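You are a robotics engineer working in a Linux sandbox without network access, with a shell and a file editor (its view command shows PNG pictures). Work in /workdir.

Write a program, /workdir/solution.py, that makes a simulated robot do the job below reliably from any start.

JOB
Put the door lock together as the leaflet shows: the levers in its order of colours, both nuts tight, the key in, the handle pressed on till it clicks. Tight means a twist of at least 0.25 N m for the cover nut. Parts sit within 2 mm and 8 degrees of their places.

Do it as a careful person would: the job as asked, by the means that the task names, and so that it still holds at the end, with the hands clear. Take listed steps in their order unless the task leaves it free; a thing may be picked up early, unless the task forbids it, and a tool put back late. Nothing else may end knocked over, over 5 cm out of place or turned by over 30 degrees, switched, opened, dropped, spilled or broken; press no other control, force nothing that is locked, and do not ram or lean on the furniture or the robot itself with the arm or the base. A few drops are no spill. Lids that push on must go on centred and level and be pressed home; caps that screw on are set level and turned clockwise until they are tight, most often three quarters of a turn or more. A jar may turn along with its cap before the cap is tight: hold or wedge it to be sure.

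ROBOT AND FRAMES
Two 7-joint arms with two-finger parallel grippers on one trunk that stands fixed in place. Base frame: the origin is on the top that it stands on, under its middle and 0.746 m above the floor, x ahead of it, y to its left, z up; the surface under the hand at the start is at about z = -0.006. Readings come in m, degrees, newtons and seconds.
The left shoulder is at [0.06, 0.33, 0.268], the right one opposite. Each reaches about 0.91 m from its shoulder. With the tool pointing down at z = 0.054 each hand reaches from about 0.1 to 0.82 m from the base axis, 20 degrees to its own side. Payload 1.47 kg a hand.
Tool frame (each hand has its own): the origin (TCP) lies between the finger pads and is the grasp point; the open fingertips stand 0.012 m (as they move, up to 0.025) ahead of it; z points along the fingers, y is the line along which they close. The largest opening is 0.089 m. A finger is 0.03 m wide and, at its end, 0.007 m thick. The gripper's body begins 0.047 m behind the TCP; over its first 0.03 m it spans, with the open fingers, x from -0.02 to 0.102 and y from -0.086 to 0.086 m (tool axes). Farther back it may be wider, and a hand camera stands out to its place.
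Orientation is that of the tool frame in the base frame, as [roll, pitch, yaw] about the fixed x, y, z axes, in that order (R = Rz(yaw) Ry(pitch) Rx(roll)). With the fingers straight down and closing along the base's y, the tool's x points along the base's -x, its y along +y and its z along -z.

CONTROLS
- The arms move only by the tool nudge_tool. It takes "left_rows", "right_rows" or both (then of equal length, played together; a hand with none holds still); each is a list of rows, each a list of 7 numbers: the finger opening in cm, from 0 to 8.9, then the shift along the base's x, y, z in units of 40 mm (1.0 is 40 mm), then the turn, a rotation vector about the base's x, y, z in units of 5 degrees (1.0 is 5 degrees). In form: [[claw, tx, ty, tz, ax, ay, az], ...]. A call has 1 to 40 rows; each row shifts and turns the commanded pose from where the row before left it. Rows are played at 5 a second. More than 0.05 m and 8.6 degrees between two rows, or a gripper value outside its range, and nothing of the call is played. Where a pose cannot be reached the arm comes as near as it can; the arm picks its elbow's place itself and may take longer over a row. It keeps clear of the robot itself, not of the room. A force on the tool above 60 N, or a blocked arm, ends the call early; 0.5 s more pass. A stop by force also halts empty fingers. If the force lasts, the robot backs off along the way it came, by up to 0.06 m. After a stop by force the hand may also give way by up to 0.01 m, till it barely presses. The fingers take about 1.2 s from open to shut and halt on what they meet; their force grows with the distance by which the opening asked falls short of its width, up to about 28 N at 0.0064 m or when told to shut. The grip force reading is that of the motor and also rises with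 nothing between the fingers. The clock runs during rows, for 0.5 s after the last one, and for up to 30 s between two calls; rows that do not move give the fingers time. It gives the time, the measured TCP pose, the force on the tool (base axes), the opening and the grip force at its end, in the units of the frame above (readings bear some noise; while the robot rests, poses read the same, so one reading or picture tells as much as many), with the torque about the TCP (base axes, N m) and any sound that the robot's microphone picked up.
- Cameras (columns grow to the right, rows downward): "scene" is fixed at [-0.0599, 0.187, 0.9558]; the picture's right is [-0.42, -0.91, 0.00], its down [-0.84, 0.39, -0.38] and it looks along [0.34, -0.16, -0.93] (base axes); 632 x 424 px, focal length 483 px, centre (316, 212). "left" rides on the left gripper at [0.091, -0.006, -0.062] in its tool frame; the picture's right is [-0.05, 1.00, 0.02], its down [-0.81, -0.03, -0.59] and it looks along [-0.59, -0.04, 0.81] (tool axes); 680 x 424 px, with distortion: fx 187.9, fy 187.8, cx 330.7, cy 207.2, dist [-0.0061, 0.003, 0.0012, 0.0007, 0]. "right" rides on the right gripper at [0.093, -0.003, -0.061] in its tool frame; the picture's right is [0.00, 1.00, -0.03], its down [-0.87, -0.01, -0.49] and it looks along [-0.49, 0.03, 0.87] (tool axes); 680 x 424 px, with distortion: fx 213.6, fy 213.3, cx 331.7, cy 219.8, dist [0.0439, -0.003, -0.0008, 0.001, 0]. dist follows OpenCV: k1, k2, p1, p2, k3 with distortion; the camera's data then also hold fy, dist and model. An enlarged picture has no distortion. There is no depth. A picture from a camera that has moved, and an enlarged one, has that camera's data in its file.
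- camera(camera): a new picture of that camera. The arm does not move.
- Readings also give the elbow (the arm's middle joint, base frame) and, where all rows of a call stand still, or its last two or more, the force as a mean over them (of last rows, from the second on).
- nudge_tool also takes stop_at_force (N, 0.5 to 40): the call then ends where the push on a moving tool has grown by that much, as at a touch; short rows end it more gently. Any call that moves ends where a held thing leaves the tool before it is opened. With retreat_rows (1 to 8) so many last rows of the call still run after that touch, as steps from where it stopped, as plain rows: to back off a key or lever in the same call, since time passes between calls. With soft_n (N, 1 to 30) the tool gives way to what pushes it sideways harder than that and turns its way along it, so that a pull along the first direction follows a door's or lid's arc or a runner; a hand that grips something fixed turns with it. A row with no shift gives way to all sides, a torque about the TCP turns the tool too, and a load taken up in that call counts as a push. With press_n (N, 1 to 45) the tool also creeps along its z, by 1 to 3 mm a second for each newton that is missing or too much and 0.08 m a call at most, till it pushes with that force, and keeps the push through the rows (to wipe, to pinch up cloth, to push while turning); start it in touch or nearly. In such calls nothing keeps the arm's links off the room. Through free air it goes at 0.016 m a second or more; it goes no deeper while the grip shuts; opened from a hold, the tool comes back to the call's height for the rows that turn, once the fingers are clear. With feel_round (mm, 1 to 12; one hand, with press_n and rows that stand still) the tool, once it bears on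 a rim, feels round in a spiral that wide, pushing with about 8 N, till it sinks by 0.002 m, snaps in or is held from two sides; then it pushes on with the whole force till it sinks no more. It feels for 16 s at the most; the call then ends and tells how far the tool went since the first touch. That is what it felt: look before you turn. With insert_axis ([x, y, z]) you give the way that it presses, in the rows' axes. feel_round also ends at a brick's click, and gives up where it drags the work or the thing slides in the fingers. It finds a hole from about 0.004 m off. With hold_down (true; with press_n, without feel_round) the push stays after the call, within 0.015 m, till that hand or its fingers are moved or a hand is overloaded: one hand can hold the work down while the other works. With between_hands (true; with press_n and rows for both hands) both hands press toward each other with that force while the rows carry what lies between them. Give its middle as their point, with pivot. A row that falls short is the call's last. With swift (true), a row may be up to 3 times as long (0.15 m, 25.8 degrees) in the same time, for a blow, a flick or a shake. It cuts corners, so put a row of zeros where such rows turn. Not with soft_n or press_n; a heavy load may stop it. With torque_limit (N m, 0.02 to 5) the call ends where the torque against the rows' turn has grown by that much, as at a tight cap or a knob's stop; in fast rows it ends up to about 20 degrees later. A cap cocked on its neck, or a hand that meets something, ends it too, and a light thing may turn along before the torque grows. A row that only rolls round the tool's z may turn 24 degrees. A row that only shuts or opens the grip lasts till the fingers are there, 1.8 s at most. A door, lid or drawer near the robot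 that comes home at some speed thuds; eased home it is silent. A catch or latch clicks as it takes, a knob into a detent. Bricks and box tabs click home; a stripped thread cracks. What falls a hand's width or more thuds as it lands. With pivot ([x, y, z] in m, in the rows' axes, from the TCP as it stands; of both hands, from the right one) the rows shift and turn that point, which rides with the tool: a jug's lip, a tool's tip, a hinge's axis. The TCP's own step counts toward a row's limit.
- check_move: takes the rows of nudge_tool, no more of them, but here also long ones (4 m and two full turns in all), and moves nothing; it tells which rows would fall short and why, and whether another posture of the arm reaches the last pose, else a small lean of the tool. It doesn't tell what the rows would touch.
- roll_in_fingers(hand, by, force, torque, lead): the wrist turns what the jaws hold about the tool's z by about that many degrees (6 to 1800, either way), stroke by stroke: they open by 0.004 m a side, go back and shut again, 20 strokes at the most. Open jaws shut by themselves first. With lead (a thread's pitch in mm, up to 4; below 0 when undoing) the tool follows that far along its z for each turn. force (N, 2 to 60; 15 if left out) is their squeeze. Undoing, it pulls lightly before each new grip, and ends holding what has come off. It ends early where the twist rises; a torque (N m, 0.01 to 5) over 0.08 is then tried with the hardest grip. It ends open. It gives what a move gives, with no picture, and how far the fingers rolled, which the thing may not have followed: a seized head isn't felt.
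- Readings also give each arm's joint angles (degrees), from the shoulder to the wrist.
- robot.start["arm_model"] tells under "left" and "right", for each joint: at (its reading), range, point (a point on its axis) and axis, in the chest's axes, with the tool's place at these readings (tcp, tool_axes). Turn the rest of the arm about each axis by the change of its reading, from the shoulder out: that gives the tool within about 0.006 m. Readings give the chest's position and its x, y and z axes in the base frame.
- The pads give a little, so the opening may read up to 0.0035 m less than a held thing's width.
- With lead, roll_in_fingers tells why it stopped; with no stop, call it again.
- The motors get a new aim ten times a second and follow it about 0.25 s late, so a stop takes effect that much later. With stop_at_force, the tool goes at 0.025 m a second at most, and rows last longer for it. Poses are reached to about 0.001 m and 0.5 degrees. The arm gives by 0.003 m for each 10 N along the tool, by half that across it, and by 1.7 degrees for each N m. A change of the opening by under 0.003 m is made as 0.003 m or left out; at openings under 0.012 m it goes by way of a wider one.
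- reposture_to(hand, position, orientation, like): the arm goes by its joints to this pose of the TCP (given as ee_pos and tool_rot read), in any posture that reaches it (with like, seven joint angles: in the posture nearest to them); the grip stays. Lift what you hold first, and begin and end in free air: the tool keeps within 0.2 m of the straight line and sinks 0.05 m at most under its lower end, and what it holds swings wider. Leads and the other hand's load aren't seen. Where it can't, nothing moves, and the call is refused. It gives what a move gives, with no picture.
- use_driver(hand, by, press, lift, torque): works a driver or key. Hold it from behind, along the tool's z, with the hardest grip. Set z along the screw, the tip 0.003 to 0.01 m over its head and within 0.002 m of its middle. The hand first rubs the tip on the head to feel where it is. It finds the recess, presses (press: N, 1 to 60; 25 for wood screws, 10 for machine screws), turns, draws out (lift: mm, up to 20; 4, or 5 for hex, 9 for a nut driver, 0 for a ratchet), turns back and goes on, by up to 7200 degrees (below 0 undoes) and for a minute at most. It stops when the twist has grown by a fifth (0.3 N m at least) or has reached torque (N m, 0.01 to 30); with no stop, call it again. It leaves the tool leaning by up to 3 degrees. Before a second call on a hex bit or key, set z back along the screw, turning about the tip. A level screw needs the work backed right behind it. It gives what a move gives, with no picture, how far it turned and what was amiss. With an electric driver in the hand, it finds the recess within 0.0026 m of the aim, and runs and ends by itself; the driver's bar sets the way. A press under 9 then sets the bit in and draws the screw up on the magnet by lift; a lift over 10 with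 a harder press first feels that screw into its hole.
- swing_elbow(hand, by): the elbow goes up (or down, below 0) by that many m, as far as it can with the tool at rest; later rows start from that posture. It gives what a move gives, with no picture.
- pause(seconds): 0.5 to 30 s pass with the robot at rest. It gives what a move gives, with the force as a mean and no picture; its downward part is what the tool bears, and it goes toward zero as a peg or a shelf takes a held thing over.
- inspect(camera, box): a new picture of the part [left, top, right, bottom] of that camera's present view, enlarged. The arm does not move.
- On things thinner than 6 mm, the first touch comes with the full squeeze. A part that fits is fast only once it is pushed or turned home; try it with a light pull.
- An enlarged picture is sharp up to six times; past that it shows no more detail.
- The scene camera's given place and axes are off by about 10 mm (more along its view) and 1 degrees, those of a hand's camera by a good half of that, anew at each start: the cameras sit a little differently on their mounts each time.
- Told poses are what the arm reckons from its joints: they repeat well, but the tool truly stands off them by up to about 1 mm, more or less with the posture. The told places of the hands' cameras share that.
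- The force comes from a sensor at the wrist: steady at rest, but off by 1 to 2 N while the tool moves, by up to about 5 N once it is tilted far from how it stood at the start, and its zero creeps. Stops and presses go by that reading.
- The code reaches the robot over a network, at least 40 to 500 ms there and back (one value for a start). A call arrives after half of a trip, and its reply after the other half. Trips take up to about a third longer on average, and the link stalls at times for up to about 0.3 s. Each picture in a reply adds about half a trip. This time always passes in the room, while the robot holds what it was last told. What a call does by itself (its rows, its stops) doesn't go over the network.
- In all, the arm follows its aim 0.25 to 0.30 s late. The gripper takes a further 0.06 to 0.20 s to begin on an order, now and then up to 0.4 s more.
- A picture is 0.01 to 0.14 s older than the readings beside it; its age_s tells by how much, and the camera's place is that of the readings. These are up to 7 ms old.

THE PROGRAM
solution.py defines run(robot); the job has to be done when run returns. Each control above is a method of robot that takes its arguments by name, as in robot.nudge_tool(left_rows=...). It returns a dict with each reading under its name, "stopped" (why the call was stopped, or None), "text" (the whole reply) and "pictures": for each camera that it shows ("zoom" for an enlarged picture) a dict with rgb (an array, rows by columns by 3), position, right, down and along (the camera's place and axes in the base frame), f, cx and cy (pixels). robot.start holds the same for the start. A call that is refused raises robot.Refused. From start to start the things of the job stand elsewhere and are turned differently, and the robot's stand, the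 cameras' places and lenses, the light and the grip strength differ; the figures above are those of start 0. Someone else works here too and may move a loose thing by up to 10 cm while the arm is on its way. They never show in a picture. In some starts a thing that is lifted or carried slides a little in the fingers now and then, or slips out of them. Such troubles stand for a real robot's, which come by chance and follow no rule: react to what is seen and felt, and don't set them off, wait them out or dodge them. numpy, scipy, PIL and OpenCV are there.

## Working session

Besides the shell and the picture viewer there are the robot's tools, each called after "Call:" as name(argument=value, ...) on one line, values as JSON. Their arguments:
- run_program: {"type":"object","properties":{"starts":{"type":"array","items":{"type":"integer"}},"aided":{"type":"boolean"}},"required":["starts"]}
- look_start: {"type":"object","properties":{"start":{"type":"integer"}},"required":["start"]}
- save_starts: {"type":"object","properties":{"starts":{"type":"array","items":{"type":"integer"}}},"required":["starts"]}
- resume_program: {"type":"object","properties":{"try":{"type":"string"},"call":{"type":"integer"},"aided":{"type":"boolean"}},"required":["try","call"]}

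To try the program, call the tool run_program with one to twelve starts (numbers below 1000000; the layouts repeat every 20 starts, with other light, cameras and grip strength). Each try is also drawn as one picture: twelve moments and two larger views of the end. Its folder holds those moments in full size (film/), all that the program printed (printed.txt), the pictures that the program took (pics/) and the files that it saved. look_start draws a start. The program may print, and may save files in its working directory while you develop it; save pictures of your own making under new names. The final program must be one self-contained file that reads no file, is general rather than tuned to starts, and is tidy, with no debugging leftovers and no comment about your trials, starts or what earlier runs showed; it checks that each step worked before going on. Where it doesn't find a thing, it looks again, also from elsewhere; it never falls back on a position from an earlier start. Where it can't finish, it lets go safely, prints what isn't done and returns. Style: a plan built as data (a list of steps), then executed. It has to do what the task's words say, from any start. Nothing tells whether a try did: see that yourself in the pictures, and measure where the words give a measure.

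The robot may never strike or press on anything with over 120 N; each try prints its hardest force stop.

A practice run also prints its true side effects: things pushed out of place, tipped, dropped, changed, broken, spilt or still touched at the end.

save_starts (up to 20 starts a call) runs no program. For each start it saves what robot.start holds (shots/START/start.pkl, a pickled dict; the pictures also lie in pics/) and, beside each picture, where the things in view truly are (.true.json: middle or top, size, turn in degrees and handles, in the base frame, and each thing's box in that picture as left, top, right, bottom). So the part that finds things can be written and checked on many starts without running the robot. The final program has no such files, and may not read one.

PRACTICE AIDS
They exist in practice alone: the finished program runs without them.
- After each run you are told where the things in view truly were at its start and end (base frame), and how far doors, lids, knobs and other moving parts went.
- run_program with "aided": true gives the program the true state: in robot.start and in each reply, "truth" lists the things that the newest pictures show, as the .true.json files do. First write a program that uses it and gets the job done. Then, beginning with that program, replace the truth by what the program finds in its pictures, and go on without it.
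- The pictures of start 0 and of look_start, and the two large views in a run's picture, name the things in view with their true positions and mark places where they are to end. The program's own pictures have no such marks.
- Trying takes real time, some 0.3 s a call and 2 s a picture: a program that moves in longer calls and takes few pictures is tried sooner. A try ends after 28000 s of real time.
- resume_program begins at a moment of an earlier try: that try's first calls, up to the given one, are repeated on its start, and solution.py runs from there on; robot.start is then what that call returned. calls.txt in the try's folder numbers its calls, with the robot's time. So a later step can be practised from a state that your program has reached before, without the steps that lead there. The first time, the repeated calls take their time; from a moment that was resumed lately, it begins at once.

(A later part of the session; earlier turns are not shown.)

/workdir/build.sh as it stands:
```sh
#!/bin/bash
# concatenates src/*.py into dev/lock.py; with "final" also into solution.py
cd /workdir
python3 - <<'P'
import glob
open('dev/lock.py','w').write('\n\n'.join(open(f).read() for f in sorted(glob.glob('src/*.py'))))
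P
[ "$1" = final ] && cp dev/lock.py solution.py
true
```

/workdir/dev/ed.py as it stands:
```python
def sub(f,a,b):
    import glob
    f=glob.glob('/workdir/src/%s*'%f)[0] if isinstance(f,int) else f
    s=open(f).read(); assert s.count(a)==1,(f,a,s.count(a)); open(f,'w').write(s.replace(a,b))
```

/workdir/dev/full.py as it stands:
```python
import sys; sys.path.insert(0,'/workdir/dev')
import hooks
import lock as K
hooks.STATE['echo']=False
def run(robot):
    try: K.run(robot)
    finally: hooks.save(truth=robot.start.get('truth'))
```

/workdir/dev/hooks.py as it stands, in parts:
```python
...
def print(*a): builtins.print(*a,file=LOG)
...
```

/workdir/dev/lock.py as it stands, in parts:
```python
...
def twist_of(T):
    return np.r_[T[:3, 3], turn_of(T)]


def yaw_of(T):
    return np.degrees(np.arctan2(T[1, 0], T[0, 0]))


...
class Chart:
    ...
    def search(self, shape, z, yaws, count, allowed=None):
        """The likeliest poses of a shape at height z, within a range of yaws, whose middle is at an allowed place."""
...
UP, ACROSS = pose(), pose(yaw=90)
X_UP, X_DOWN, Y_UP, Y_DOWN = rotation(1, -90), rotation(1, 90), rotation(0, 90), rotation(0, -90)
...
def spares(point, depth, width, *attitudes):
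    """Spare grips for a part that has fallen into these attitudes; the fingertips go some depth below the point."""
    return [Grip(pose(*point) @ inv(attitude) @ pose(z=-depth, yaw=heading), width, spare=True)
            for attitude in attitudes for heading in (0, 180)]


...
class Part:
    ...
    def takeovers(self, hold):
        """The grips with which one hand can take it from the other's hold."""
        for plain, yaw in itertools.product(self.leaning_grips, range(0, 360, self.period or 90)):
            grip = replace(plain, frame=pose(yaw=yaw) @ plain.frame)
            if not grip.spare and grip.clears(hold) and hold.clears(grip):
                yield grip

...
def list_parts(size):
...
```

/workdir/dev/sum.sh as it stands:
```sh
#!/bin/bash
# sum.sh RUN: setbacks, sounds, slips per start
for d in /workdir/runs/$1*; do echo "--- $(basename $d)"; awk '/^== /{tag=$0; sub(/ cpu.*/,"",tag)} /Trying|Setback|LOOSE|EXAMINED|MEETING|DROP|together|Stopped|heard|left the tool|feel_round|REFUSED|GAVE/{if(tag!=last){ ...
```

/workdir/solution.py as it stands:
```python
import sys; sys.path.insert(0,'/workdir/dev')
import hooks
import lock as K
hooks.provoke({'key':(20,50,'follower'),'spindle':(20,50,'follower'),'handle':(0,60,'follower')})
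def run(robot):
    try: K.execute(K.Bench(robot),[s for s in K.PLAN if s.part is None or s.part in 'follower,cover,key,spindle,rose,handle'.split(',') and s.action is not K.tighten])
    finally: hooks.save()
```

```bash
cd /workdir && cat src/20_*.py; cd dev; python - <<'P'
import re,glob,numpy as np
Q=[]
for f in glob.glob('../runs/0[34]*/log.txt'):
    for l in open(f):
        m=re.search(r'repos \[.*?\] g\S+ F \[.*?\] \[(.*?)\]',l)
        if m: Q.append([float(x) for x in m.group(1).replace('.','. ').split()])
Q=np.array(Q);print(len(Q),Q.min(0),Q.max(0)); print(Q[Q[:,5]>163][:,3:])
P
```

```text
# ---------------------------------------------------------------- arm kinematics

HANDS = ("left", "right")
SHOULDER = {"left": np.array([60.0, 330.0, 268.0]), "right": np.array([60.0, -330.0, 268.0])}
JOINT_SIGN = {"left": np.array([-1, 1, -1, 1, -1, 1, -1]), "right": np.ones(7)}
JOINT_LOW = np.array([-175.0, -116, -175, -3, -175, -95, -175])
JOINT_HIGH = np.array([175.0, 118, 175, 181, 175, 178, 175])
UPPER_ARM, FOREARM, WRIST = (52.5, 0, 293.0), (-77.5, 0, 342.5), (-76.0, 0, 97.0)
FLANGE_TO_TOOL = pose(0, 0, 149.8, 180)


def link_poses(hand, q):
    """Poses of the seven links and of the tool for joint angles q (..., 7)."""
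    q = np.asarray(q, float)
    offsets = (SHOULDER[hand], (0, 0, 0), (0, 0, 0), UPPER_ARM, FOREARM, (0, 0, 0), WRIST)
    T, out = np.eye(4), []
    for k, offset in enumerate(offsets):
        T = T @ pose(*offset) @ rotation(1 if k % 2 else 2, q[..., k])
        out.append(T)
    return out + [T @ FLANGE_TO_TOOL]


def postures(hand, T, spacing=4.0, margin=(6, 6, 6, 3, 6, 6, 6)):
    """Joint angles that reach tool pose T, sampled along the last joint."""
    q7 = np.repeat(np.arange(-172, 173, spacing), 2)
    link6 = T @ inv(FLANGE_TO_TOOL) @ rotation(2, -q7) @ inv(pose(*WRIST))
    v = np.einsum("nji,nj->ni", link6[:, :3, :3], SHOULDER[hand] - link6[:, :3, 3])
    a, b = np.array(UPPER_ARM), np.array(FOREARM)
    with np.errstate(invalid="ignore"):
        bend = np.arccos((norm(v) ** 2 - a @ a - b @ b) / (2 * norm(a) * norm(b)))
        q4 = np.degrees(bend + np.arctan2(a[0], a[2]) - np.arctan2(b[0], b[2]))
        u = -b - rotation(1, -q4)[:, :3, :3] @ a
        q5 = np.degrees(np.arcsin(-v[:, 1] / u[:, 0]))
        q5[1::2] = wrap(180 - q5[1::2])
        q6 = np.degrees(np.arctan2(u[:, 0] * np.cos(np.radians(q5)), u[:, 2]) - np.arctan2(v[:, 0], v[:, 2]))
        R = link6 @ rotation(1, -q6) @ rotation(2, -q5) @ rotation(1, -q4)
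        q1 = np.degrees(np.arctan2(R[:, 1, 2], R[:, 0, 2]))
        q2 = np.degrees(np.arccos(np.clip(R[:, 2, 2], -1, 1)))
        q3 = np.degrees(np.arctan2(R[:, 2, 1], -R[:, 2, 0]))
        q = wrap(np.vstack([np.c_[q1, q2, q3, q4, q5, q6, q7], np.c_[q1 + 180, -q2, q3 + 180, q4, q5, q6, q7]]))
        return q[np.all((q > JOINT_LOW + margin) & (q < JOINT_HIGH - margin), axis=1)]


def nearest_posture(hand, T, like):
    q = postures(hand, T)
    return q[norm(q - like).argmin()]


def beads(*stations):
    """Overlapping spheres (x, y, z, radius) strung along the given ones."""
    out = [np.array(stations[:1], float)]
    for a, b in itertools.pairwise(np.array(stations, float)):
        n = int(np.ceil(norm(b[:3] - a[:3]) / min(a[3], b[3])))
        out.append(np.linspace(a, b, n + 1)[1:])
    return np.vstack(out)


LINK_SPHERES = (
    (0, beads((0, 0, -230, 52), (0, 0, -100, 48), (0, 0, 0, 50))),
    (1, beads((0, 75, 0, 58), (0, 75, 105, 48), (0, 0, 115, 48), (0, 0, 180, 48))),
    (2, beads((0, 0, 200, 48), (52, 0, 293, 50))),
    (3, beads((0, -80, 0, 52), (-60, -75, 80, 42), (-77, 0, 120, 42))),
    (4, beads((0, 0, -170, 42), (0, -20, -130, 38), (0, -75, -70, 30), (0, -65, 0, 40))),
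    (5, beads((0, 0, 0, 42), (-76, 0, -30, 44), (-76, 0, 90, 42))),
    (7, beads((0, -33, -75, 32), (0, 33, -75, 32))),
    (7, beads((55, 0, -105, 22), (93, 0, -68, 22))),
    (8, beads((0, -35, -45, 28), (0, -12, 0, 16), (0, 12, 0, 16), (0, 35, -45, 28))),
    (7, beads((0, 0, -120, 45))),
    (8, beads((0, 0, 24, 8))),
)


def arm_spheres(hand, q):
    """Centres (..., n, 3), radii and link numbers of the spheres that enclose an arm.

    Link 8 is the fingers; the last two spheres are the flange and the fingertips.
    """
    T = link_poses(hand, q)
    T.append(T[-1])
    mirror = (1, JOINT_SIGN[hand][0], 1)
    centres = [s[:, :3] * mirror @ np.swapaxes(T[k][..., :3, :3], -1, -2) + T[k][..., None, :3, 3]
               for k, s in LINK_SPHERES]
    return (np.concatenate(centres, axis=-2), np.concatenate([s[:, 3] for _, s in LINK_SPHERES]),
            np.concatenate([np.full(len(s), k) for k, s in LINK_SPHERES]))
2655 [-140. -101. -144.   30. -141.  -69. -154.] [164.  96. 154. 176. 160. 170. 160.]
[[ 62.  29. 165.  91.]
 [ 59.  16. 165.  97.]
 [ 50.   2. 164.  40.]
 [ 70.  18. 167.  30.]
 [ 70. -48. 170.   2.]]
```

```bash
cd /workdir/dev && export OMP_NUM_THREADS=1 && python - <<'P'
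from ed import sub
sub(20,"175.0, 118, 175, 181, 175, 178, 175","175.0, 118, 175, 181, 175, 169, 175")
sub(60,'''                + spares((-70, 0, 44.75), 6, 17.8, Y_UP, Y_DOWN))''','''                + spares((-65, 0, 44.75), 6, 17.8, Y_UP, Y_DOWN)
                + spares((0, 0, 5), 6, 18.5, ACROSS @ Y_UP, ACROSS @ Y_DOWN))''')
P
cd .. && ./build.sh && cd dev && python - <<'P'
from lock import *
P=list_parts(1)['handle']
for g in P.leaning_grips:
    if g.spare and g.lean in(0,-20): print(twist_of(g.frame).round(),g.lean,[(int(t.lean),int(yaw_of(t.frame))) for t in P.takeovers(g)])
P
cat tp.py | head -60; (time python tp.py $(seq 20 29) > o1.txt 2>&1) & python tp.py $(seq 30 39) > o2.txt 2>&1; wait; cut -c1-250 o1.txt o2.txt | head -60
```

```text
[-65.  -6.  45. -90.  -0.  -0.] 0 [(0, 0), (0, 180), (-20, 0), (-20, 180), (15, 0), (15, 180), (-45, 180), (28, 0), (28, 180), (1, 0), (1, 180), (-1, 0), (-1, 180), (30, 0)]
[-65.  -6.  45.  -0. 127. 127.] 0 [(0, 0), (0, 180), (-20, 0), (-20, 180), (15, 0), (15, 180), (-45, 180), (28, 0), (28, 180), (1, 0), (1, 180), (-1, 0), (-1, 180), (30, 0)]
[-65.   6.  45.  90.   0.   0.] 0 [(0, 0), (0, 180), (-20, 0), (-20, 180), (15, 0), (15, 180), (-45, 180), (28, 0), (28, 180), (1, 0), (1, 180), (-1, 0), (-1, 180), (30, 0)]
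[ -65.    6.   45.    0. -127.  127.] 0 [(0, 0), (0, 180), (-20, 0), (-20, 180), (15, 0), (15, 180), (-45, 180), (28, 0), (28, 180), (1, 0), (1, 180), (-1, 0), (-1, 180), (30, 0)]
[  0.  -6.   5. -69. -69. -69.] 0 [(0, 0), (0, 180), (-20, 0), (-20, 180), (15, 0), (15, 180), (-45, 0), (-45, 180), (28, 0), (28, 180), (1, 0), (1, 180), (-1, 0), (-1, 180)]
[  0.  -6.   5. -69.  69.  69.] 0 [(0, 0), (0, 180), (-20, 0), (-20, 180), (15, 0), (15, 180), (-45, 0), (-45, 180), (28, 0), (28, 180), (1, 0), (1, 180), (-1, 0), (-1, 180)]
[  0.   6.   5.  69.  69. -69.] 0 [(0, 0), (0, 180), (-20, 0), (-20, 180), (15, 0), (15, 180), (-45, 0), (-45, 180), (28, 0), (28, 180), (1, 0), (1, 180), (-1, 0), (-1, 180)]
[  0.   6.   5.  69. -69.  69.] 0 [(0, 0), (0, 180), (-20, 0), (-20, 180), (15, 0), (15, 180), (-45, 0), (-45, 180), (28, 0), (28, 180), (1, 0), (1, 180), (-1, 0), (-1, 180)]
[-65.  -6.  45. -90.  -0.  -0.] -20 [(0, 0), (0, 180), (-20, 0), (-20, 180), (15, 0), (15, 180), (-45, 180), (28, 0), (28, 180), (1, 0), (1, 180), (-1, 0), (-1, 180), (30, 0)]
[-65.  -6.  45.  -0. 127. 127.] -20 [(0, 0), (0, 180), (-20, 0), (-20, 180), (15, 0), (15, 180), (-45, 180), (28, 0), (28, 180), (1, 0), (1, 180), (-1, 0), (-1, 180), (30, 0)]
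[-65.   6.  45.  90.   0.   0.] -20 [(0, 0), (0, 180), (-20, 0), (-20, 180), (15, 0), (15, 180), (-45, 180), (28, 0), (28, 180), (1, 0), (1, 180), (-1, 0), (-1, 180), (30, 0)]
[ -65.    6.   45.    0. -127.  127.] -20 [(0, 0), (0, 180), (-20, 0), (-20, 180), (15, 0), (15, 180), (-45, 180), (28, 0), (28, 180), (1, 0), (1, 180), (-1, 0), (-1, 180), (30, 0)]
[  0.  -6.   5. -69. -69. -69.] -20 [(0, 0), (0, 180), (-20, 0), (-20, 180), (15, 0), (15, 180), (-45, 0), (-45, 180), (28, 0), (28, 180), (1, 0), (1, 180), (-1, 0), (-1, 180)]
[  0.  -6.   5. -69.  69.  69.] -20 [(0, 0), (0, 180), (-20, 0), (-20, 180), (15, 0), (15, 180), (-45, 0), (-45, 180), (28, 0), (28, 180), (1, 0), (1, 180), (-1, 0), (-1, 180), (30, 180)]
[  0.   6.   5.  69.  69. -69.] -20 [(0, 0), (0, 180), (-20, 0), (-20, 180), (15, 0), (15, 180), (-45, 0), (-45, 180), (28, 0), (28, 180), (1, 0), (1, 180), (-1, 0), (-1, 180), (30, 180)]
[  0.   6.   5.  69. -69.  69.] -20 [(0, 0), (0, 180), (-20, 0), (-20, 180), (15, 0), (15, 180), (-45, 0), (-45, 180), (28, 0), (28, 180), (1, 0), (1, 180), (-1, 0), (-1, 180)]
"""offline planner test"""
from ld import *
import lock as K,sys
LEAF={20:(498,100,-88,.912),21:(521,-104,-107,.897),22:(482,-434,-92,1.026),23:(517,1,-93,.917),25:(549,27,-82,1.016),26:(510,-1,-96,1),27:(504,-325,-89,.967),28:(508,-329,-94,.977),29:(526,-93,-96,.887),30:(493,-49,-98,1),31:(579,-344,-89,1),34:(500,-153,-89,.906),35:(503,58,-86,.99),36:(457,-200,-86,.99),24:(509,10,-95,1)}
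def truths(s):
    try: return pickle.load(open('tt%d.pkl'%s,'rb'))
    except Exception:
        T=survey(s)[1]
        for t in truth(s%20): T.setdefault(t['name'],t)
        pickle.dump(T,open('tt%d.pkl'%s,'wb'));return T
NAMES={'case':('lock case',0,0),'cover':('lock cover',0,0),'latch bolt':('latch bolt',-44,0),'dead bolt':('dead bolt',-19.5,0),'rose':('handle rose',0,0),'follower':('brass follower',0,8),'first nut':('cover nut',0,0),'second nut':('cover nut 2',0,0),'spacer':('nylon spacer',0,0),'handle':('door handle',-49,0),'spring':('coil spring',0,0),'key':('door key',0,0),'spindle':('square spindle',0,0),**{n:(c+' lock lever',22.8,0) for n,c in zip(LEVERS,LEVER_HUES)}}
ORDER=['latch bolt','follower','spring','dead bolt']+LEVERS+['spacer','cover','first nut','second nut','key','spindle','rose','handle']
def make(s):
    T=truths(s);b=ck('033_start45','set_in latch bolt')['bench'];z=T['lock case']['foot_top_z'][0]*1000
    b.size=T['lock case']['size'][0]/.145;b.parts=list_parts(b.size);b.room=Room(table=z)
    for a in b.arms: a.room=b.room
    k,p=(np.array(T[n]['centre'])*1000 for n in('door key','square spindle'))
    st=pose(*k[:2],z,np.degrees(np.arctan2(*(k-p)[1::-1])))@pose(14.75,18.35);b.note(b.parts['stand'],st)
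    for n,(m,x,y) in NAMES.items():
        P=b.parts[n]
        if m in T: b.note(P,tpose(T[m],z+P.rest)@pose(-x,-y))
        elif n=='handle': b.note(P,st@pose(60,30,P.rest))
    x,y,yaw,sz=LEAF.get(s,(520,b.case.place[1,3],-92,1));sh=pose(x,y,z,yaw)@LEAFLET_SLOPE
    b.room.blocks['leaflet']=sh,sz*np.array([-222,0,-300]),sz*np.array([222,322,0]);b.room.back=apply(sh,(0,322*sz,0))[0]+20
    b.fence();b.room.right=min(b.room.right,*(apply(p.place,p.shape.edges[:,:3])[:,1].min()-130 for p in b.parts.values() if not p.lost));return b
MOVES=[]
def follow(self,stations):
    for q in stations: self.readings[self.hand+'_joint angles']=q*JOINT_SIGN[self.hand];MOVES.append(q);self.tool=self.aim=link_poses(self.hand,q)[-1]
if __name__=='__main__':
  Arm.follow=follow
  for s in map(int,sys.argv[1:]):
    b=make(s);o=[];t0=time.time();MOVES.clear()
    for n in ORDER:
        P=b.parts[n];nn=n[:3]+n[-1]
        if P.lost: continue
        try:
            arm,grip,place,q=choose(b,P);c1=approach(b,arm,P,place,grip,q[5])[0];c2,_,q2=to_seat(b,arm,P,grip,q[5]);c3=onward(b,arm,P,grip,q[5])
            if c3<c2: c2,_,q2=to_vacancy(b,arm,P,grip,q[5]);nn+='DETOUR'
            if c1>9 or c2>12 or grip.lean or grip.cost: o.append('%s:%s%.0f+%.0f(l%.0f)'%(nn,arm.hand[0]+('L%d '%grip.lean if grip.lean else '')+'S'*grip.spare+'F'*int(q[5]<0)+'f'*int(q2[5]<0),c1,c2,leeway(place@grip.tool,grip.width+5,b.surroundings(P).surface())))
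            g=q;arm.travel(q);arm.part,arm.held=P,inv(grip.tool);g=q2;arm.travel(q2)
        except (Setback,Defeat) as e: o.append('%s:NOHAND'%nn if 'no hand' in str(e) else '\n   %s:NOWAY %s solo=%s %s->%s other %s\n'%(nn,arm.hand[0],bool(route(b.room,arm.hand,arm.joints,g,arm.load)),arm.joints.astype(int),g.astype(int),arm.other.joints.astype(int)))
        for a in b.arms: a.part=None
        P.fitted=P.seat;P.tried=(P.place@P.grips[0].tool,)
    print(s,'%.0fs %d moves'%(time.time()-t0,len(MOVES)),*o,flush=True)
20 47s 56 moves firr:r0+13(l20) spar:rL28 5+2(l20) covr:lL28 3+1(l20) sect:lL-45 7+1(l20)
21 43s 48 moves sprg:l82+3(l-2) covr:lL15 4+1(l20)
22 62s 40 moves firr:rL-20 2+7(l13) four:rL-20 3+5(l20) spar:r2+13(l18) keyy:rL-20 1+4(l20)
23 29s 47 moves sprg:lL15 2+3(l2) covr:lL15 7+1(l20)
24 39s 55 moves latt:l11+3(l20) sprg:lL-20 1+4(l2) firr:r3+13(l20) covr:lL15 7+1(l20) firt:rL15 3+0(l20)
25 51s 49 moves folr:rL-20 4+1(l20) sprg:lL-45 30+12(l-1) firr:r2+14(l19)
26 44s 63 moves sprg:lL-20 3+3(l2) firr:r1+13(l16) spar:rL15 4+2(l20) covr:lL15 10+0(l20)
27 54s 60 moves firr:rL-20 3+11(l20) secr:r5+14(l1) thir:r4+14(l20) four:r2+15(l20) covr:r3+15(l20) sect:lL-20 0+3(l20) keyy:rL-20 2+12(l20)
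28 82s 72 moves latt:r1+15(l20) folr:l1+13(l19) sprg:r2+14(l1) firr:l6+25(l20) secr:l0+15(l18) thir:l0+15(l20) four:l0+15(l20) spar:lL15 0+5(l20) covr:rL28 8+2(l20) sect:lL15 0+6(l20) keyy:rL15 6+11(l20) spie:rL-20 1+5(l19)
29 22s 48 moves
30 28s 44 moves folr:lL-45 6+2(l20) firr:r0+12(l9)
31 33s 59 moves firr:l1+13(l14)
32 23s 38 moves folr:lL-45 7+4(l20) firr:rL-20 8+4(l16)
33 37s 50 moves folr:lL28 4+2(l20)
34 49s 40 moves covr:l10+3(l20) sect:lL-20 5+0(l20)
35 55s 47 moves folrDETOUR:lL30 10+42(l20) sprg:lL-20 9+3(l0) firr:r0+13(l18)
36 82s 84 moves deat:r1+13(l20) firr:lL-45 4+9(l15) thir:r2+14(l20) four:lL-45 7+7(l20) covr:rL28 4+7(l20) sect:lL-20 1+2(l20) keyy:rL15 6+8(l20) spie:r2+13(l17)
37 46s 44 moves sprg:lL-20 2+3(l1) firr:rL-20 4+6(l12)
38 34s 57 moves folr:lL-45 9+3(l20) firr:r1+12(l18) four:rL-20 8+4(l20) rose:rL-20 2+1(l20)
39 52s 52 moves firr:rL-45 9+5(l20)
real	7m55.042s
user	5m11.595s
sys	0m2.188s
```

```bash
cd /workdir && cp dev/full.py solution.py
```

```text
(no output)
```

Call:
run_program(starts=[104,106,105,109,107,101])

```text
start 104: the program ran to its end; ended at 1801 s after 1099 calls; force stops 0; side effects: none; picture: runs/050_start104/film.png
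truly, at the start (base frame, m): lock case middle [0.308, 0.005, 0.015], turned -86.0 degrees; red lock lever middle [0.215, 0.238, 0.011], turned 103.0 degrees; yellow lock lever middle [0.326, 0.211, 0.011], turned 74.0 degrees; green lock lever middle [0.372, 0.197, 0.011], turned -100.0 degrees; blue lock lever middle [0.269, 0.226, 0.011], turned 68.0 degrees; latch bolt middle [0.526, 0.11, 0.004], turned -87.0 degrees; dead bolt middle [0.451, 0.006, 0.005], turned -92.0 degrees; brass follower middle [0.462, 0.209, 0.007], turned 15.0 degrees; nylon spacer middle [0.268, 0.323, -0.003], turned -93.0 degrees; handle rose middle [0.36, 0.38, -0.002], turned -85.0 degrees; lock cover middle [0.189, -0.193, 0.016], turned 153.0 degrees; square spindle middle [0.447, -0.136, 0.027], turned -99.0 degrees; door key middle [0.44, -0.189, 0.036], turned -97.0 degrees; coil spring middle [0.418, -0.235, 0.022], turned 74.0 degrees; cover nut middle [0.179, 0.336, 0.004], turned 96.0 degrees; cover nut middle [0.518, 0.269, 0.004], turned 84.0 degrees
truly, at the end (base frame, m): lock case middle [0.305, 0.014, 0.015], turned -87.0 degrees; yellow lock lever middle [0.294, 0.0, 0.006], turned -87.0 degrees; green lock lever middle [0.294, 0.0, 0.009], turned -87.0 degrees; blue lock lever middle [0.294, 0.0, 0.012], turned -87.0 degrees; latch bolt middle [0.338, 0.004, 0.007], turned -87.0 degrees; dead bolt middle [0.295, -0.02, 0.007], turned -86.0 degrees; brass follower middle [0.318, 0.066, 0.01], turned -86.0 degrees; nylon spacer middle [0.292, 0.024, 0.016], turned -104.0 degrees; handle rose middle [0.31, 0.066, 0.027], turned 99.0 degrees; lock cover middle [0.305, 0.014, 0.026], turned -87.0 degrees; door key middle [0.272, -0.005, 0.035], turned -87.0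 degrees; cover nut middle [0.328, 0.033, 0.033], turned 30.0 degrees; cover nut middle [0.27, -0.044, 0.033], turned -162.0 degrees; door handle middle [0.306, 0.114, 0.06], turned -86.0 degrees

start 106: the program ran to its end; ended at 1505 s after 877 calls; force stops 0; side effects: none; picture: runs/050_start106/film.png
truly, at the start (base frame, m): lock case middle [0.242, -0.024, 0.015], turned -77.0 degrees; red lock lever middle [0.195, 0.169, 0.012], turned -84.0 degrees; yellow lock lever middle [0.245, 0.181, 0.012], turned -77.0 degrees; green lock lever middle [0.355, 0.206, 0.012], turned -77.0 degrees; blue lock lever middle [0.298, 0.193, 0.012], turned -85.0 degrees; latch bolt middle [0.387, -0.03, 0.005], turned -93.0 degrees; dead bolt middle [0.45, 0.063, 0.005], turned -68.0 degrees; brass follower middle [0.485, 0.198, 0.008], turned 168.0 degrees; nylon spacer middle [0.171, 0.298, -0.002], turned -106.0 degrees; handle rose middle [0.358, 0.303, -0.001], turned -46.0 degrees; lock cover middle [0.193, -0.219, 0.018], turned 97.0 degrees; square spindle middle [0.37, -0.167, 0.027], turned -3.0 degrees; door key middle [0.356, -0.217, 0.035], turned -106.0 degrees; coil spring middle [0.326, -0.261, 0.022], turned 69.0 degrees; cover nut middle [0.472, 0.309, 0.005], turned 105.0 degrees; cover nut middle [0.25, 0.341, 0.005], turned 90.0 degrees
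truly, at the end (base frame, m): lock case middle [0.246, -0.017, 0.015], turned -76.0 degrees; yellow lock lever middle [0.239, -0.032, 0.006], turned -76.0 degrees; green lock lever middle [0.239, -0.032, 0.009], turned -76.0 degrees; blue lock lever middle [0.239, -0.033, 0.012], turned -77.0 degrees; latch bolt middle [0.279, -0.022, 0.008], turned -76.0 degrees; dead bolt middle [0.243, -0.051, 0.008], turned -76.0 degrees; brass follower middle [0.249, 0.034, 0.01], turned -76.0 degrees; handle rose middle [0.242, 0.032, 0.027], turned 101.0 degrees; lock cover middle [0.246, -0.017, 0.026], turned -75.0 degrees; door key middle [0.218, -0.042, 0.034], turned -76.0 degrees; cover nut middle [0.264, 0.005, 0.032], turned 80.0 degrees; cover nut middle [0.223, -0.079, 0.032], turned -17.0 degrees; door handle middle [0.231, 0.077, 0.059], turned -76.0 degrees

start 105: the program ran to its end; ended at 1998 s after 1065 calls; force stops 0; side effects: none; picture: runs/050_start105/film.png
truly, at the start (base frame, m): lock case middle [0.315, 0.05, 0.011], turned -90.0 degrees; red lock lever middle [0.219, 0.184, 0.007], turned 129.0 degrees; yellow lock lever middle [0.319, 0.246, 0.007], turned 125.0 degrees; green lock lever middle [0.263, 0.216, 0.007], turned -60.0 degrees; blue lock lever middle [0.166, 0.152, 0.007], turned -55.0 degrees; latch bolt middle [0.428, 0.031, 0.001], turned -97.0 degrees; dead bolt middle [0.484, 0.092, 0.002], turned -88.0 degrees; nylon spacer middle [0.415, 0.316, -0.005], turned -122.0 degrees; handle rose middle [0.467, 0.305, -0.004], turned -94.0 degrees; lock cover middle [0.305, -0.178, 0.015], turned 99.0 degrees; square spindle middle [0.428, -0.126, 0.023], turned -156.0 degrees; door key middle [0.438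, -0.177, 0.032], turned -78.0 degrees; coil spring middle [0.466, -0.227, 0.018], turned 113.0 degrees; cover nut middle [0.388, 0.399, 0.001], turned 136.0 degrees; cover nut middle [0.449, 0.253, 0.001], turned 110.0 degrees; door handle middle [0.503, -0.172, 0.04], turned -82.0 degrees
truly, at the end (base frame, m): lock case middle [0.315, 0.054, 0.011], turned -90.0 degrees; yellow lock lever middle [0.304, 0.042, 0.003], turned -90.0 degrees; latch bolt middle [0.346, 0.043, 0.004], turned -90.0 degrees; dead bolt middle [0.304, 0.023, 0.004], turned -90.0 degrees; nylon spacer middle [0.304, 0.064, 0.013], turned -47.0 degrees; handle rose middle [0.324, 0.104, 0.023], turned 71.0 degrees; lock cover middle [0.316, 0.055, 0.023], turned -90.0 degrees; square spindle middle [0.323, 0.104, 0.022], turned 2.0 degrees; door key middle [0.281, 0.037, 0.031], turned -91.0 degrees; cover nut middle [0.278, 0.0, 0.029], turned 33.0 degrees; cover nut middle [0.338, 0.071, 0.029], turned 51.0 degrees; door handle middle [0.322, 0.151, 0.055], turned -88.0 degrees

start 109: the program ran to its end; ended at 1339 s after 895 calls; force stops 0; side effects: none; picture: runs/050_start109/film.png
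truly, at the start (base frame, m): lock case middle [0.243, 0.034, 0.02], turned -94.0 degrees; red lock lever middle [0.32, 0.191, 0.016], turned 80.0 degrees; yellow lock lever middle [0.38, 0.183, 0.016], turned -92.0 degrees; green lock lever middle [0.198, 0.21, 0.016], turned 99.0 degrees; blue lock lever middle [0.262, 0.196, 0.016], turned 65.0 degrees; latch bolt middle [0.485, -0.045, 0.01], turned 98.0 degrees; dead bolt middle [0.365, 0.048, 0.01], turned 127.0 degrees; brass follower middle [0.23, 0.282, 0.012], turned -78.0 degrees; nylon spacer middle [0.401, 0.298, 0.003], turned -69.0 degrees; handle rose middle [0.455, 0.23, 0.004], turned -89.0 degrees; lock cover middle [0.207, -0.155, 0.022], turned 74.0 degrees; square spindle middle [0.392, -0.209, 0.032], turned -29.0 degrees; door key middle [0.378, -0.26, 0.04], turned -119.0 degrees; coil spring middle [0.341, -0.334, 0.027], turned -94.0 degrees; cover nut middle [0.537, 0.158, 0.01], turned 71.0 degrees; cover nut middle [0.481, 0.138, 0.01], turned 98.0 degrees
truly, at the end (base frame, m): lock case middle [0.243, 0.031, 0.02], turned -91.0 degrees; red lock lever middle [0.231, 0.019, 0.008], turned -91.0 degrees; yellow lock lever middle [0.231, 0.018, 0.011], turned -91.0 degrees; latch bolt middle [0.273, 0.018, 0.012], turned -91.0 degrees; dead bolt middle [0.23, -0.001, 0.013], turned -91.0 degrees; nylon spacer middle [0.231, 0.041, 0.021], turned -85.0 degrees; handle rose middle [0.251, 0.081, 0.032], turned -2.0 degrees; lock cover middle [0.243, 0.032, 0.031], turned -90.0 degrees; door key middle [0.206, 0.015, 0.039], turned -91.0 degrees; cover nut middle [0.204, -0.023, 0.037], turned 128.0 degrees; cover nut middle [0.266, 0.048, 0.037], turned 161.0 degrees; door handle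 middle [0.252, 0.128, 0.064], turned -91.0 degrees

start 107: the program crashed; ended at 299 s after 149 calls; force stops 0; side effects: none; picture: runs/050_start107/film.png
truly, at the start (base frame, m): lock case middle [0.252, -0.338, 0.019], turned -88.0 degrees; red lock lever middle [0.145, -0.125, 0.017], turned 74.0 degrees; yellow lock lever middle [0.263, -0.157, 0.017], turned -86.0 degrees; green lock lever middle [0.205, -0.143, 0.017], turned 60.0 degrees; blue lock lever middle [0.312, -0.173, 0.017], turned -115.0 degrees; latch bolt middle [0.36, -0.276, 0.009], turned -97.0 degrees; dead bolt middle [0.424, -0.307, 0.009], turned -86.0 degrees; brass follower middle [0.109, -0.043, 0.012], turned -113.0 degrees; nylon spacer middle [0.316, -0.027, 0.002], turned -61.0 degrees; handle rose middle [0.336, 0.016, 0.003], turned -94.0 degrees; lock cover middle [0.195, -0.572, 0.022], turned 30.0 degrees; square spindle middle [0.405, -0.46, 0.031], turned 68.0 degrees; door key middle [0.397, -0.513, 0.04], turned -98.0 degrees; coil spring middle [0.388, -0.575, 0.026], turned 82.0 degrees; cover nut middle [0.47, 0.006, 0.009], turned 117.0 degrees; cover nut middle [0.413, -0.054, 0.009], turned 84.0 degrees
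truly, at the end (base frame, m): lock case middle [0.252, -0.338, 0.019], turned -87.0 degrees; red lock lever middle [0.145, -0.125, 0.017], turned 74.0 degrees; yellow lock lever middle [0.263, -0.157, 0.017], turned -86.0 degrees; green lock lever middle [0.205, -0.143, 0.017], turned 60.0 degrees; blue lock lever middle [0.312, -0.173, 0.017], turned -115.0 degrees; latch bolt middle [0.284, -0.349, 0.012], turned -87.0 degrees; dead bolt middle [0.424, -0.307, 0.009], turned -86.0 degrees; brass follower middle [0.265, -0.288, 0.015], turned -88.0 degrees; nylon spacer middle [0.316, -0.027, 0.002], turned -61.0 degrees; handle rose middle [0.336, 0.016, 0.003], turned -94.0 degrees; lock cover middle [0.195, -0.572, 0.022], turned 30.0 degrees; square spindle middle [0.405, -0.46, 0.031], turned 69.0 degrees; door key middle [0.397, -0.513, 0.04], turned -98.0 degrees; coil spring middle [0.279, -0.378, 0.014], turned -87.0 degrees; cover nut middle [0.47, 0.006, 0.009], turned 117.0 degrees; cover nut middle [0.413, -0.054, 0.009], turned 84.0 degrees
Traceback (most recent call last):
  File "solution.py", line 6, in run
    try: K.run(robot)
         ~~~~~^^^^^^^
  File "/workdir/dev/lock.py", line 2295, in run
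    execute(Bench(robot), PLAN)
    ~~~~~~~^^^^^^^^^^^^^^^^^^^^
  File "/workdir/dev/lock.py", line 2286, in execute
    persist(bench, step)
    ~~~~~~~^^^^^^^^^^^^^
  File "/workdir/dev/hooks.py", line 80, in persist
    return _persist(bench,step)
  File "/workdir/dev/lock.py", line 2266, in persist
    return step.action(bench, bench.parts[step.part]) if step.part else step.action(bench)
           ~~~~~~~~~~~^^^^^^^^^^^^^^^^^^^^^^^^^^^^^^^
  File "/workdir/dev/lock.py", line 1986, in tuck_in
    arm, home = touch(bench, spring, grips((0, 0, SPRING_RADIUS * bench.size), 0, 90))
                ~~~~~^^^^^^^^^^^^^^^^^^^^^^^^^^^^^^^^^^^^^^^^^^^^^^^^^^^^^^^^^^^^^^^^^
  File "/workdir/dev/lock.py", line 1966, in touch
    options.append((cost + (norm(place[:3, 3] - SHOULDER[arm.hand]) / 250) ** 2, q, arm, T @ push.tool))
                                                                                         ~~^~~~~~~~~~~
ValueError: matmul: Input operand 0 does not have enough dimensions (has 0, gufunc core with signature (n?,k),(k,m?)->(n?,m?) requires 1)

start 101: the program ran to its end; ended at 1722 s after 988 calls; force stops 1, the hardest at 60 N; side effects: none; picture: runs/050_start101/film.png
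truly, at the start (base frame, m): lock case middle [0.3, 0.01, 0.012], turned -106.0 degrees; red lock lever middle [0.323, 0.159, 0.008], turned -100.0 degrees; yellow lock lever middle [0.272, 0.17, 0.008], turned -103.0 degrees; green lock lever middle [0.432, 0.132, 0.008], turned -103.0 degrees; blue lock lever middle [0.373, 0.147, 0.008], turned -105.0 degrees; latch bolt middle [0.458, -0.082, 0.002], turned 88.0 degrees; dead bolt middle [0.389, -0.059, 0.002], turned 83.0 degrees; brass follower middle [0.17, 0.148, 0.004], turned -108.0 degrees; nylon spacer middle [0.327, 0.227, -0.005], turned -83.0 degrees; handle rose middle [0.355, 0.271, -0.004], turned -92.0 degrees; lock cover middle [0.206, -0.293, 0.014], turned 4.0 degrees; square spindle middle [0.359, -0.192, 0.024], turned 170.0 degrees; door key middle [0.362, -0.245, 0.032], turned -92.0 degrees; coil spring middle [0.386, -0.298, 0.019], turned 92.0 degrees; cover nut middle [0.46, 0.239, 0.002], turned 116.0 degrees; cover nut middle [0.553, 0.122, 0.002], turned 79.0 degrees
truly, at the end (base frame, m): lock case middle [0.304, 0.016, 0.012], turned -107.0 degrees; red lock lever middle [0.289, 0.007, 0.0], turned -107.0 degrees; yellow lock lever middle [0.289, 0.007, 0.003], turned -107.0 degrees; green lock lever middle [0.289, 0.007, 0.006], turned -107.0 degrees; blue lock lever middle [0.289, 0.007, 0.009], turned -107.0 degrees; latch bolt middle [0.33, -0.005, 0.004], turned -107.0 degrees; dead bolt middle [0.283, -0.012, 0.005], turned -107.0 degrees; nylon spacer middle [0.295, 0.029, 0.013], turned 35.0 degrees; handle rose middle [0.326, 0.062, 0.024], turned 70.0 degrees; lock cover middle [0.304, 0.016, 0.023], turned -107.0 degrees; square spindle middle [0.326, 0.061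, 0.023], turned -112.0 degrees; door key middle [0.266, 0.009, 0.032], turned -106.0 degrees; cover nut middle [0.331, 0.026, 0.03], turned -73.0 degrees; cover nut middle [0.251, -0.026, 0.03], turned -14.0 degrees; door handle middle [0.344, 0.107, 0.057], turned -111.0 degrees
```

```bash
cd /workdir && dev/sum.sh 050 190
```

```text
--- 050_start101
   EXAMINED follower at [ 216. -206.   33.] -> 0.36 [ 222.1 -229.9    4.7] up [-0. -0. -1.] low -1.0 v40 13s
   EXAMINED follower at [327. -58.  14.] -> 0.31 [317.9 -51.4   8.9] up [-0.98 -0.21  0.  ] low 8.1 v43 12s
   EXAMINED follower at [249. -28.   9.] -> 0.33 [242.7 -27.7  13.6] up [ 0.  0. -1.] low 7.9 v46 12s
   EXAMINED follower at [407. 158.   6.] -> 0.41 [406.5 159.2   2.8] up [-0. -0. -1.] low -2.9 v53 10s
   EXAMINED follower at [424. 120.  33.] -> 0.30 [429.3 118.1  33.9] up [-0.98 -0.21 -0.  ] low 33.0 v56 12s
   EXAMINED follower at [375. 160.   0.] -> 0.34 [371.2 145.7   1. ] up [ 0.98 -0.21 -0.  ] low 0.1 v59 14s
   EXAMINED follower at [169. 148.   5.] -> 0.72 [169.9 147.9   4.8] up [-0. -0.  1.] low -0.8 v66 11s
== set_in latch bolt call 117
PRINT Setback: the latch bolt is not where it should be.
   EXAMINED latch bolt at [457.  -5.   3.] -> 0.74 [456.2  -4.8   2.7] up [-0. -0.  1.] low 0.1 v75 2s
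   #161 t418 l nudge [307.1 -66.2  33.2] g30.1 F [0.1 0.  1.1] {'press_n': 5, 'insert_axis': [0, 0, -1], 'feel_round': 3} the left tool went since the first touch: [-0.0005, 0.001, -0.0223] 
== set_in follower call 167
   LOOSE follower [ -46.01 -178.23   -4.04    0.04   -0.05   -1.94]
== press_home handle call 959
   #975 t1700 l nudge [327.3  46.1 102.7] g0.0 F [-1.  -3.1  1.6]  heard: snap stops so far: 1, the hardest at 60 N stopped in row 2 (left hand): the force on the tool passed its limit at 60
PRINT Setback: the left hand did not get there: stopped in row 2 (left hand): the force on the tool passed its limit at 60 N (the readings are from after the stop); the commanded pose is now
PRINT The lock is together.
--- 050_start104
== set_in first lever call 173
   #201 t320 r nudge [290.3 -27.8  26.2] g24.1 F [ 3.3 -2.4  2.9] {'press_n': 5, 'insert_axis': [0, 0, -1], 'feel_round': 3} the right tool went since the first touch: [-0.0087, -0.0003, 0.0
== set_in second lever call 207
   #221 t356 r repos [312.2 105.1 156.4] g0.0 F [ 0.9 -0.7 -0.1] [ 38.  11.  23. 116.  -6.  53.  75.] cl76  heard: thud stopped (right hand): the held thing left the tool; the commanded pose
PRINT Setback: the right arm was stopped: stopped (right hand): the held thing left the tool; the commanded pose is now the measured one.
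   EXAMINED second lever at [196. 157.  -5.] -> 0.63 [195.7 154.9  -4.7] up [-0.  0.  1.] low -0.3 v95 11s
   LOOSE second lever [-139.51 -104.68  -10.01   -0.1     0.37  105.7 ]
PRINT Setback: the fingers met something beside the second lever.
   EXAMINED second lever at [196. 155.  -4.] -> 0.62 [196.4 156.   -6.4] up [ 0. -0.  1.] low -2.0 v104 13s
   LOOSE second lever [-140.62 -103.94  -11.91    0.22   -0.08  105.48]
PRINT Setback: the fingers met something beside the second lever.
   EXAMINED second lever at [196. 155.  -4.] -> 0.63 [196.3 155.8  -5.9] up [0. 0. 1.] low -1.4 v113 12s
   LOOSE second lever [-140.53 -104.04  -11.3     0.14    0.03  105.32]
   MEETING inf 1s
PRINT Setback: the second lever has to be gripped anew.
   EXAMINED second lever at [457. 211.  -4.] -> 0.80 [457.9 209.7  -6.4] up [-0.  0.  1.] low -2.0 v123 8s
   LOOSE second lever [-157.43  187.29  -12.06    0.05   -0.16 -169.86]
   #347 t645 r nudge [454. 228.  61.] g0.0 F [ 0.5  0.  -0.4]  stopped in row 6 (right hand): the held thing left the tool; the commanded pose is now the measured one
PRINT Setback: the right hand did not get there: stopped in row 6 (right hand): the held thing left the tool; the commanded pose is now the measured one.
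   EXAMINED second lever at [461. 209.  -5.] -> 0.76 [460.1 207.9  -6.3] up [0. 0. 1.] low -1.8 v132 8s
   LOOSE second lever [-155.38  189.01  -12.01   -0.17   -0.25 -170.64]
== set_in fourth lever call 426
   #450 t806 r nudge [291.5 -28.3  34.7] g24.1 F [0.2 0.3 0.9] {'press_n': 5, 'insert_axis': [0, 0, -1], 'feel_round': 3} the right tool went since the first touch: [-0.0009, -0.001, -0.008]
== set_in key call 904
   #934 t1544 l nudge [266.9 -14.8 100.4] g4.4 F [-0.6 -0.7  4.6] {'press_n': 5, 'insert_axis': [0, 0, -1], 'feel_round': 3} the left tool went since the first touch: [-0.0001, -0.0028, -0.0
PRINT Setback: the key does not go in.
   #952 t1579 l nudge [269.4 -14.3 100.6] g4.4 F [0.  0.  5.6] {'press_n': 5, 'insert_axis': [0, 0, -1], 'feel_round': 3} the left tool went since the first touch: [0.0024, -0.0017, 0.0]
PRINT Setback: the key does not go in.
   #970 t1610 l nudge [263.5 -11.8  75.3] g4.4 F [-0.4 -1.1  1. ] {'press_n': 5, 'insert_axis': [0, 0, -1], 'feel_round': 3} the left tool went since the first touch: [-0.0042, 0.0, -0.0255]
== press_home handle call 1081
   #1096 t1795 l nudge [313.3  47.8 105. ] g0.0 F [ 0.3 -8.5 10.7]  heard: snap
PRINT The lock is together.
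--- 050_start105
== set_in follower call 80
   #84 REFUSED the robot refused reposture_to: it found no way there; nothing moved
   #86 REFUSED the robot refused reposture_to: it found no way there; nothing moved
PRINT Setback: the fingers met something beside the follower.
   LOOSE follower [-279.66 -114.55   -3.39    0.15   -0.05  -27.22]
   #103 t213 r nudge [207.5 380.6  44. ] g0.0 F [0.2 0.  1. ]  stopped in row 1 (right hand): the held thing left the tool; the commanded pose is now the measured one
PRINT Setback: the fingers missed the follower.
   EXAMINED follower at [213. 378.   4.] -> 0.72 [213.6 377.9   4.2] up [ 0. -0.  1.] low -0.3 v55 11s
   LOOSE follower [-281.9  -115.53   -3.78   -0.14    0.01  -27.96]
== set_in second lever call 237
   #251 t501 r repos [326.8 188.3 155.5] g0.0 F [ 0.5 -0.1  1.1] [ 42.  27.  25.  95. -14.  60.  79.] cl97  heard: thud stopped (right hand): the held thing left the tool; the commanded pose
PRINT Setback: the right arm was stopped: stopped (right hand): the held thing left the tool; the commanded pose is now the measured one.
   EXAMINED second lever at [347. 194.  -5.] -> 0.78 [347.2 193.7  -3.6] up [ 0.08 -0.07  0.99] low -0.1 v104 9s
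   LOOSE second lever [-130.88   63.96   -8.19   -6.75    0.35 -100.45]
PRINT Setback: the fingers met something beside the second lever.
   EXAMINED second lever at [347. 193.  -6.] -> 0.75 [347.3 193.6  -3.7] up [ 0.09 -0.07  0.99] low -0.6 v113 9s
   LOOSE second lever [-130.89   64.     -8.55   -7.42   -0.08 -100.23]
PRINT Setback: the fingers met something beside the second lever.
   EXAMINED second lever at [347. 192.  -6.] -> 0.76 [347.5 192.6  -4.2] up [ 0.08 -0.07  0.99] low -0.6 v122 9s
   LOOSE second lever [-130.25   64.32   -8.71   -6.83    0.44  -99.27]
== set_in third lever call 343
   #360 REFUSED the robot refused reposture_to: it found no way there; nothing moved
== set_in fourth lever call 377
   #401 t813 r nudge [307.8  18.4  32. ] g23.1 F [1.2 1.6 4.6] {'press_n': 5, 'insert_axis': [0, 0, -1], 'feel_round': 3} the right tool went since the first touch: [0.0032, -0.0008, 0.0]
== set_in cover call 434
PRINT Setback: the cover sits askew in the fingers.
   EXAMINED cover at [ 306. -180.   15.] -> 0.78 [ 304.7 -179.7   14.3] up [0.   0.01 1.  ] low 15.8 v171 6s
   LOOSE cover [ 230.11  -12.24   -8.     -0.06   -0.67 -170.41]
== set_in key call 912
   #942 t1782 l nudge [287.9  32.   69.7] g3.9 F [-1.1 -0.2  1.9] {'press_n': 5, 'insert_axis': [0, 0, -1], 'feel_round': 3} the left tool went since the first touch: [-0.0003, -0.0029, -0.0
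== press_home handle call 1052
   #1061 t1991 l nudge [325.8  84.3 100.5] g0.0 F [-7.  -2.6 30. ] {'press_n': 30, 'insert_axis': [0, 0, -1]} heard: snap
PRINT The lock is together.
--- 050_start106
== press_home handle call 865
   #874 t1500 l nudge [245.5  16.1 103.8] g0.0 F [-5.2  1.6 29.6] {'press_n': 30, 'insert_axis': [0, 0, -1]} heard: snap
PRINT The lock is together.
--- 050_start107
== set_in latch bolt call 57
   #81 t168 r nudge [ 284.5 -407.6   40.1] g30.0 F [0.  0.1 0.1] {'press_n': 5, 'insert_axis': [0, 0, -1], 'feel_round': 3} the right tool went since the first touch: [-0.0012, -0.0013, -0.0
--- 050_start109
== set_in latch bolt call 47
   #71 t126 l nudge [268.  -41.1  40.8] g29.7 F [-0.1 -0.1  0.3] {'press_n': 5, 'insert_axis': [0, 0, -1], 'feel_round': 3} the left tool went since the first touch: [0.0008, -0.0011, -0.021
== set_in dead bolt call 141
   #152 t245 l nudge [343.5  76.   75. ] g0.0 F [ 0.5 -0.2  0. ]  stopped in row 6 (left hand): the held thing left the tool; the commanded pose is now the measured one
PRINT Setback: the left hand did not get there: stopped in row 6 (left hand): the held thing left the tool; the commanded pose is now the measured one.
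   EXAMINED dead bolt at [363.  45.  10.] -> 0.75 [363.   45.   10.9] up [-0. -0.  1.] low 0.3 v70 16s
   LOOSE dead bolt [ -88.22  117.58   -2.82    0.18    0.37 -139.45]
== set_in key call 750
   #780 t1167 l nudge [212.7  13.1  80.3] g4.4 F [ 0.2 -0.4  0.6] {'press_n': 5, 'insert_axis': [0, 0, -1], 'feel_round': 3} the left tool went since the first touch: [-0.0022, 0.0005, -0.02
== set_in spindle call 786
   #817 t1218 r nudge [252.8  78.1  71.8] g7.6 F [-0.4  0.  -0.2] {'press_n': 5, 'insert_axis': [0, 0, -1], 'feel_round': 3} the right tool went since the first touch: [0.0, -0.0015, -0.0245
== press_home handle call 881
   #892 t1334 l nudge [254.3  64.3 111.6] g0.0 F [-3.9  0.6 30.9] {'press_n': 30, 'insert_axis': [0, 0, -1]} heard: snap
PRINT The lock is together.
```

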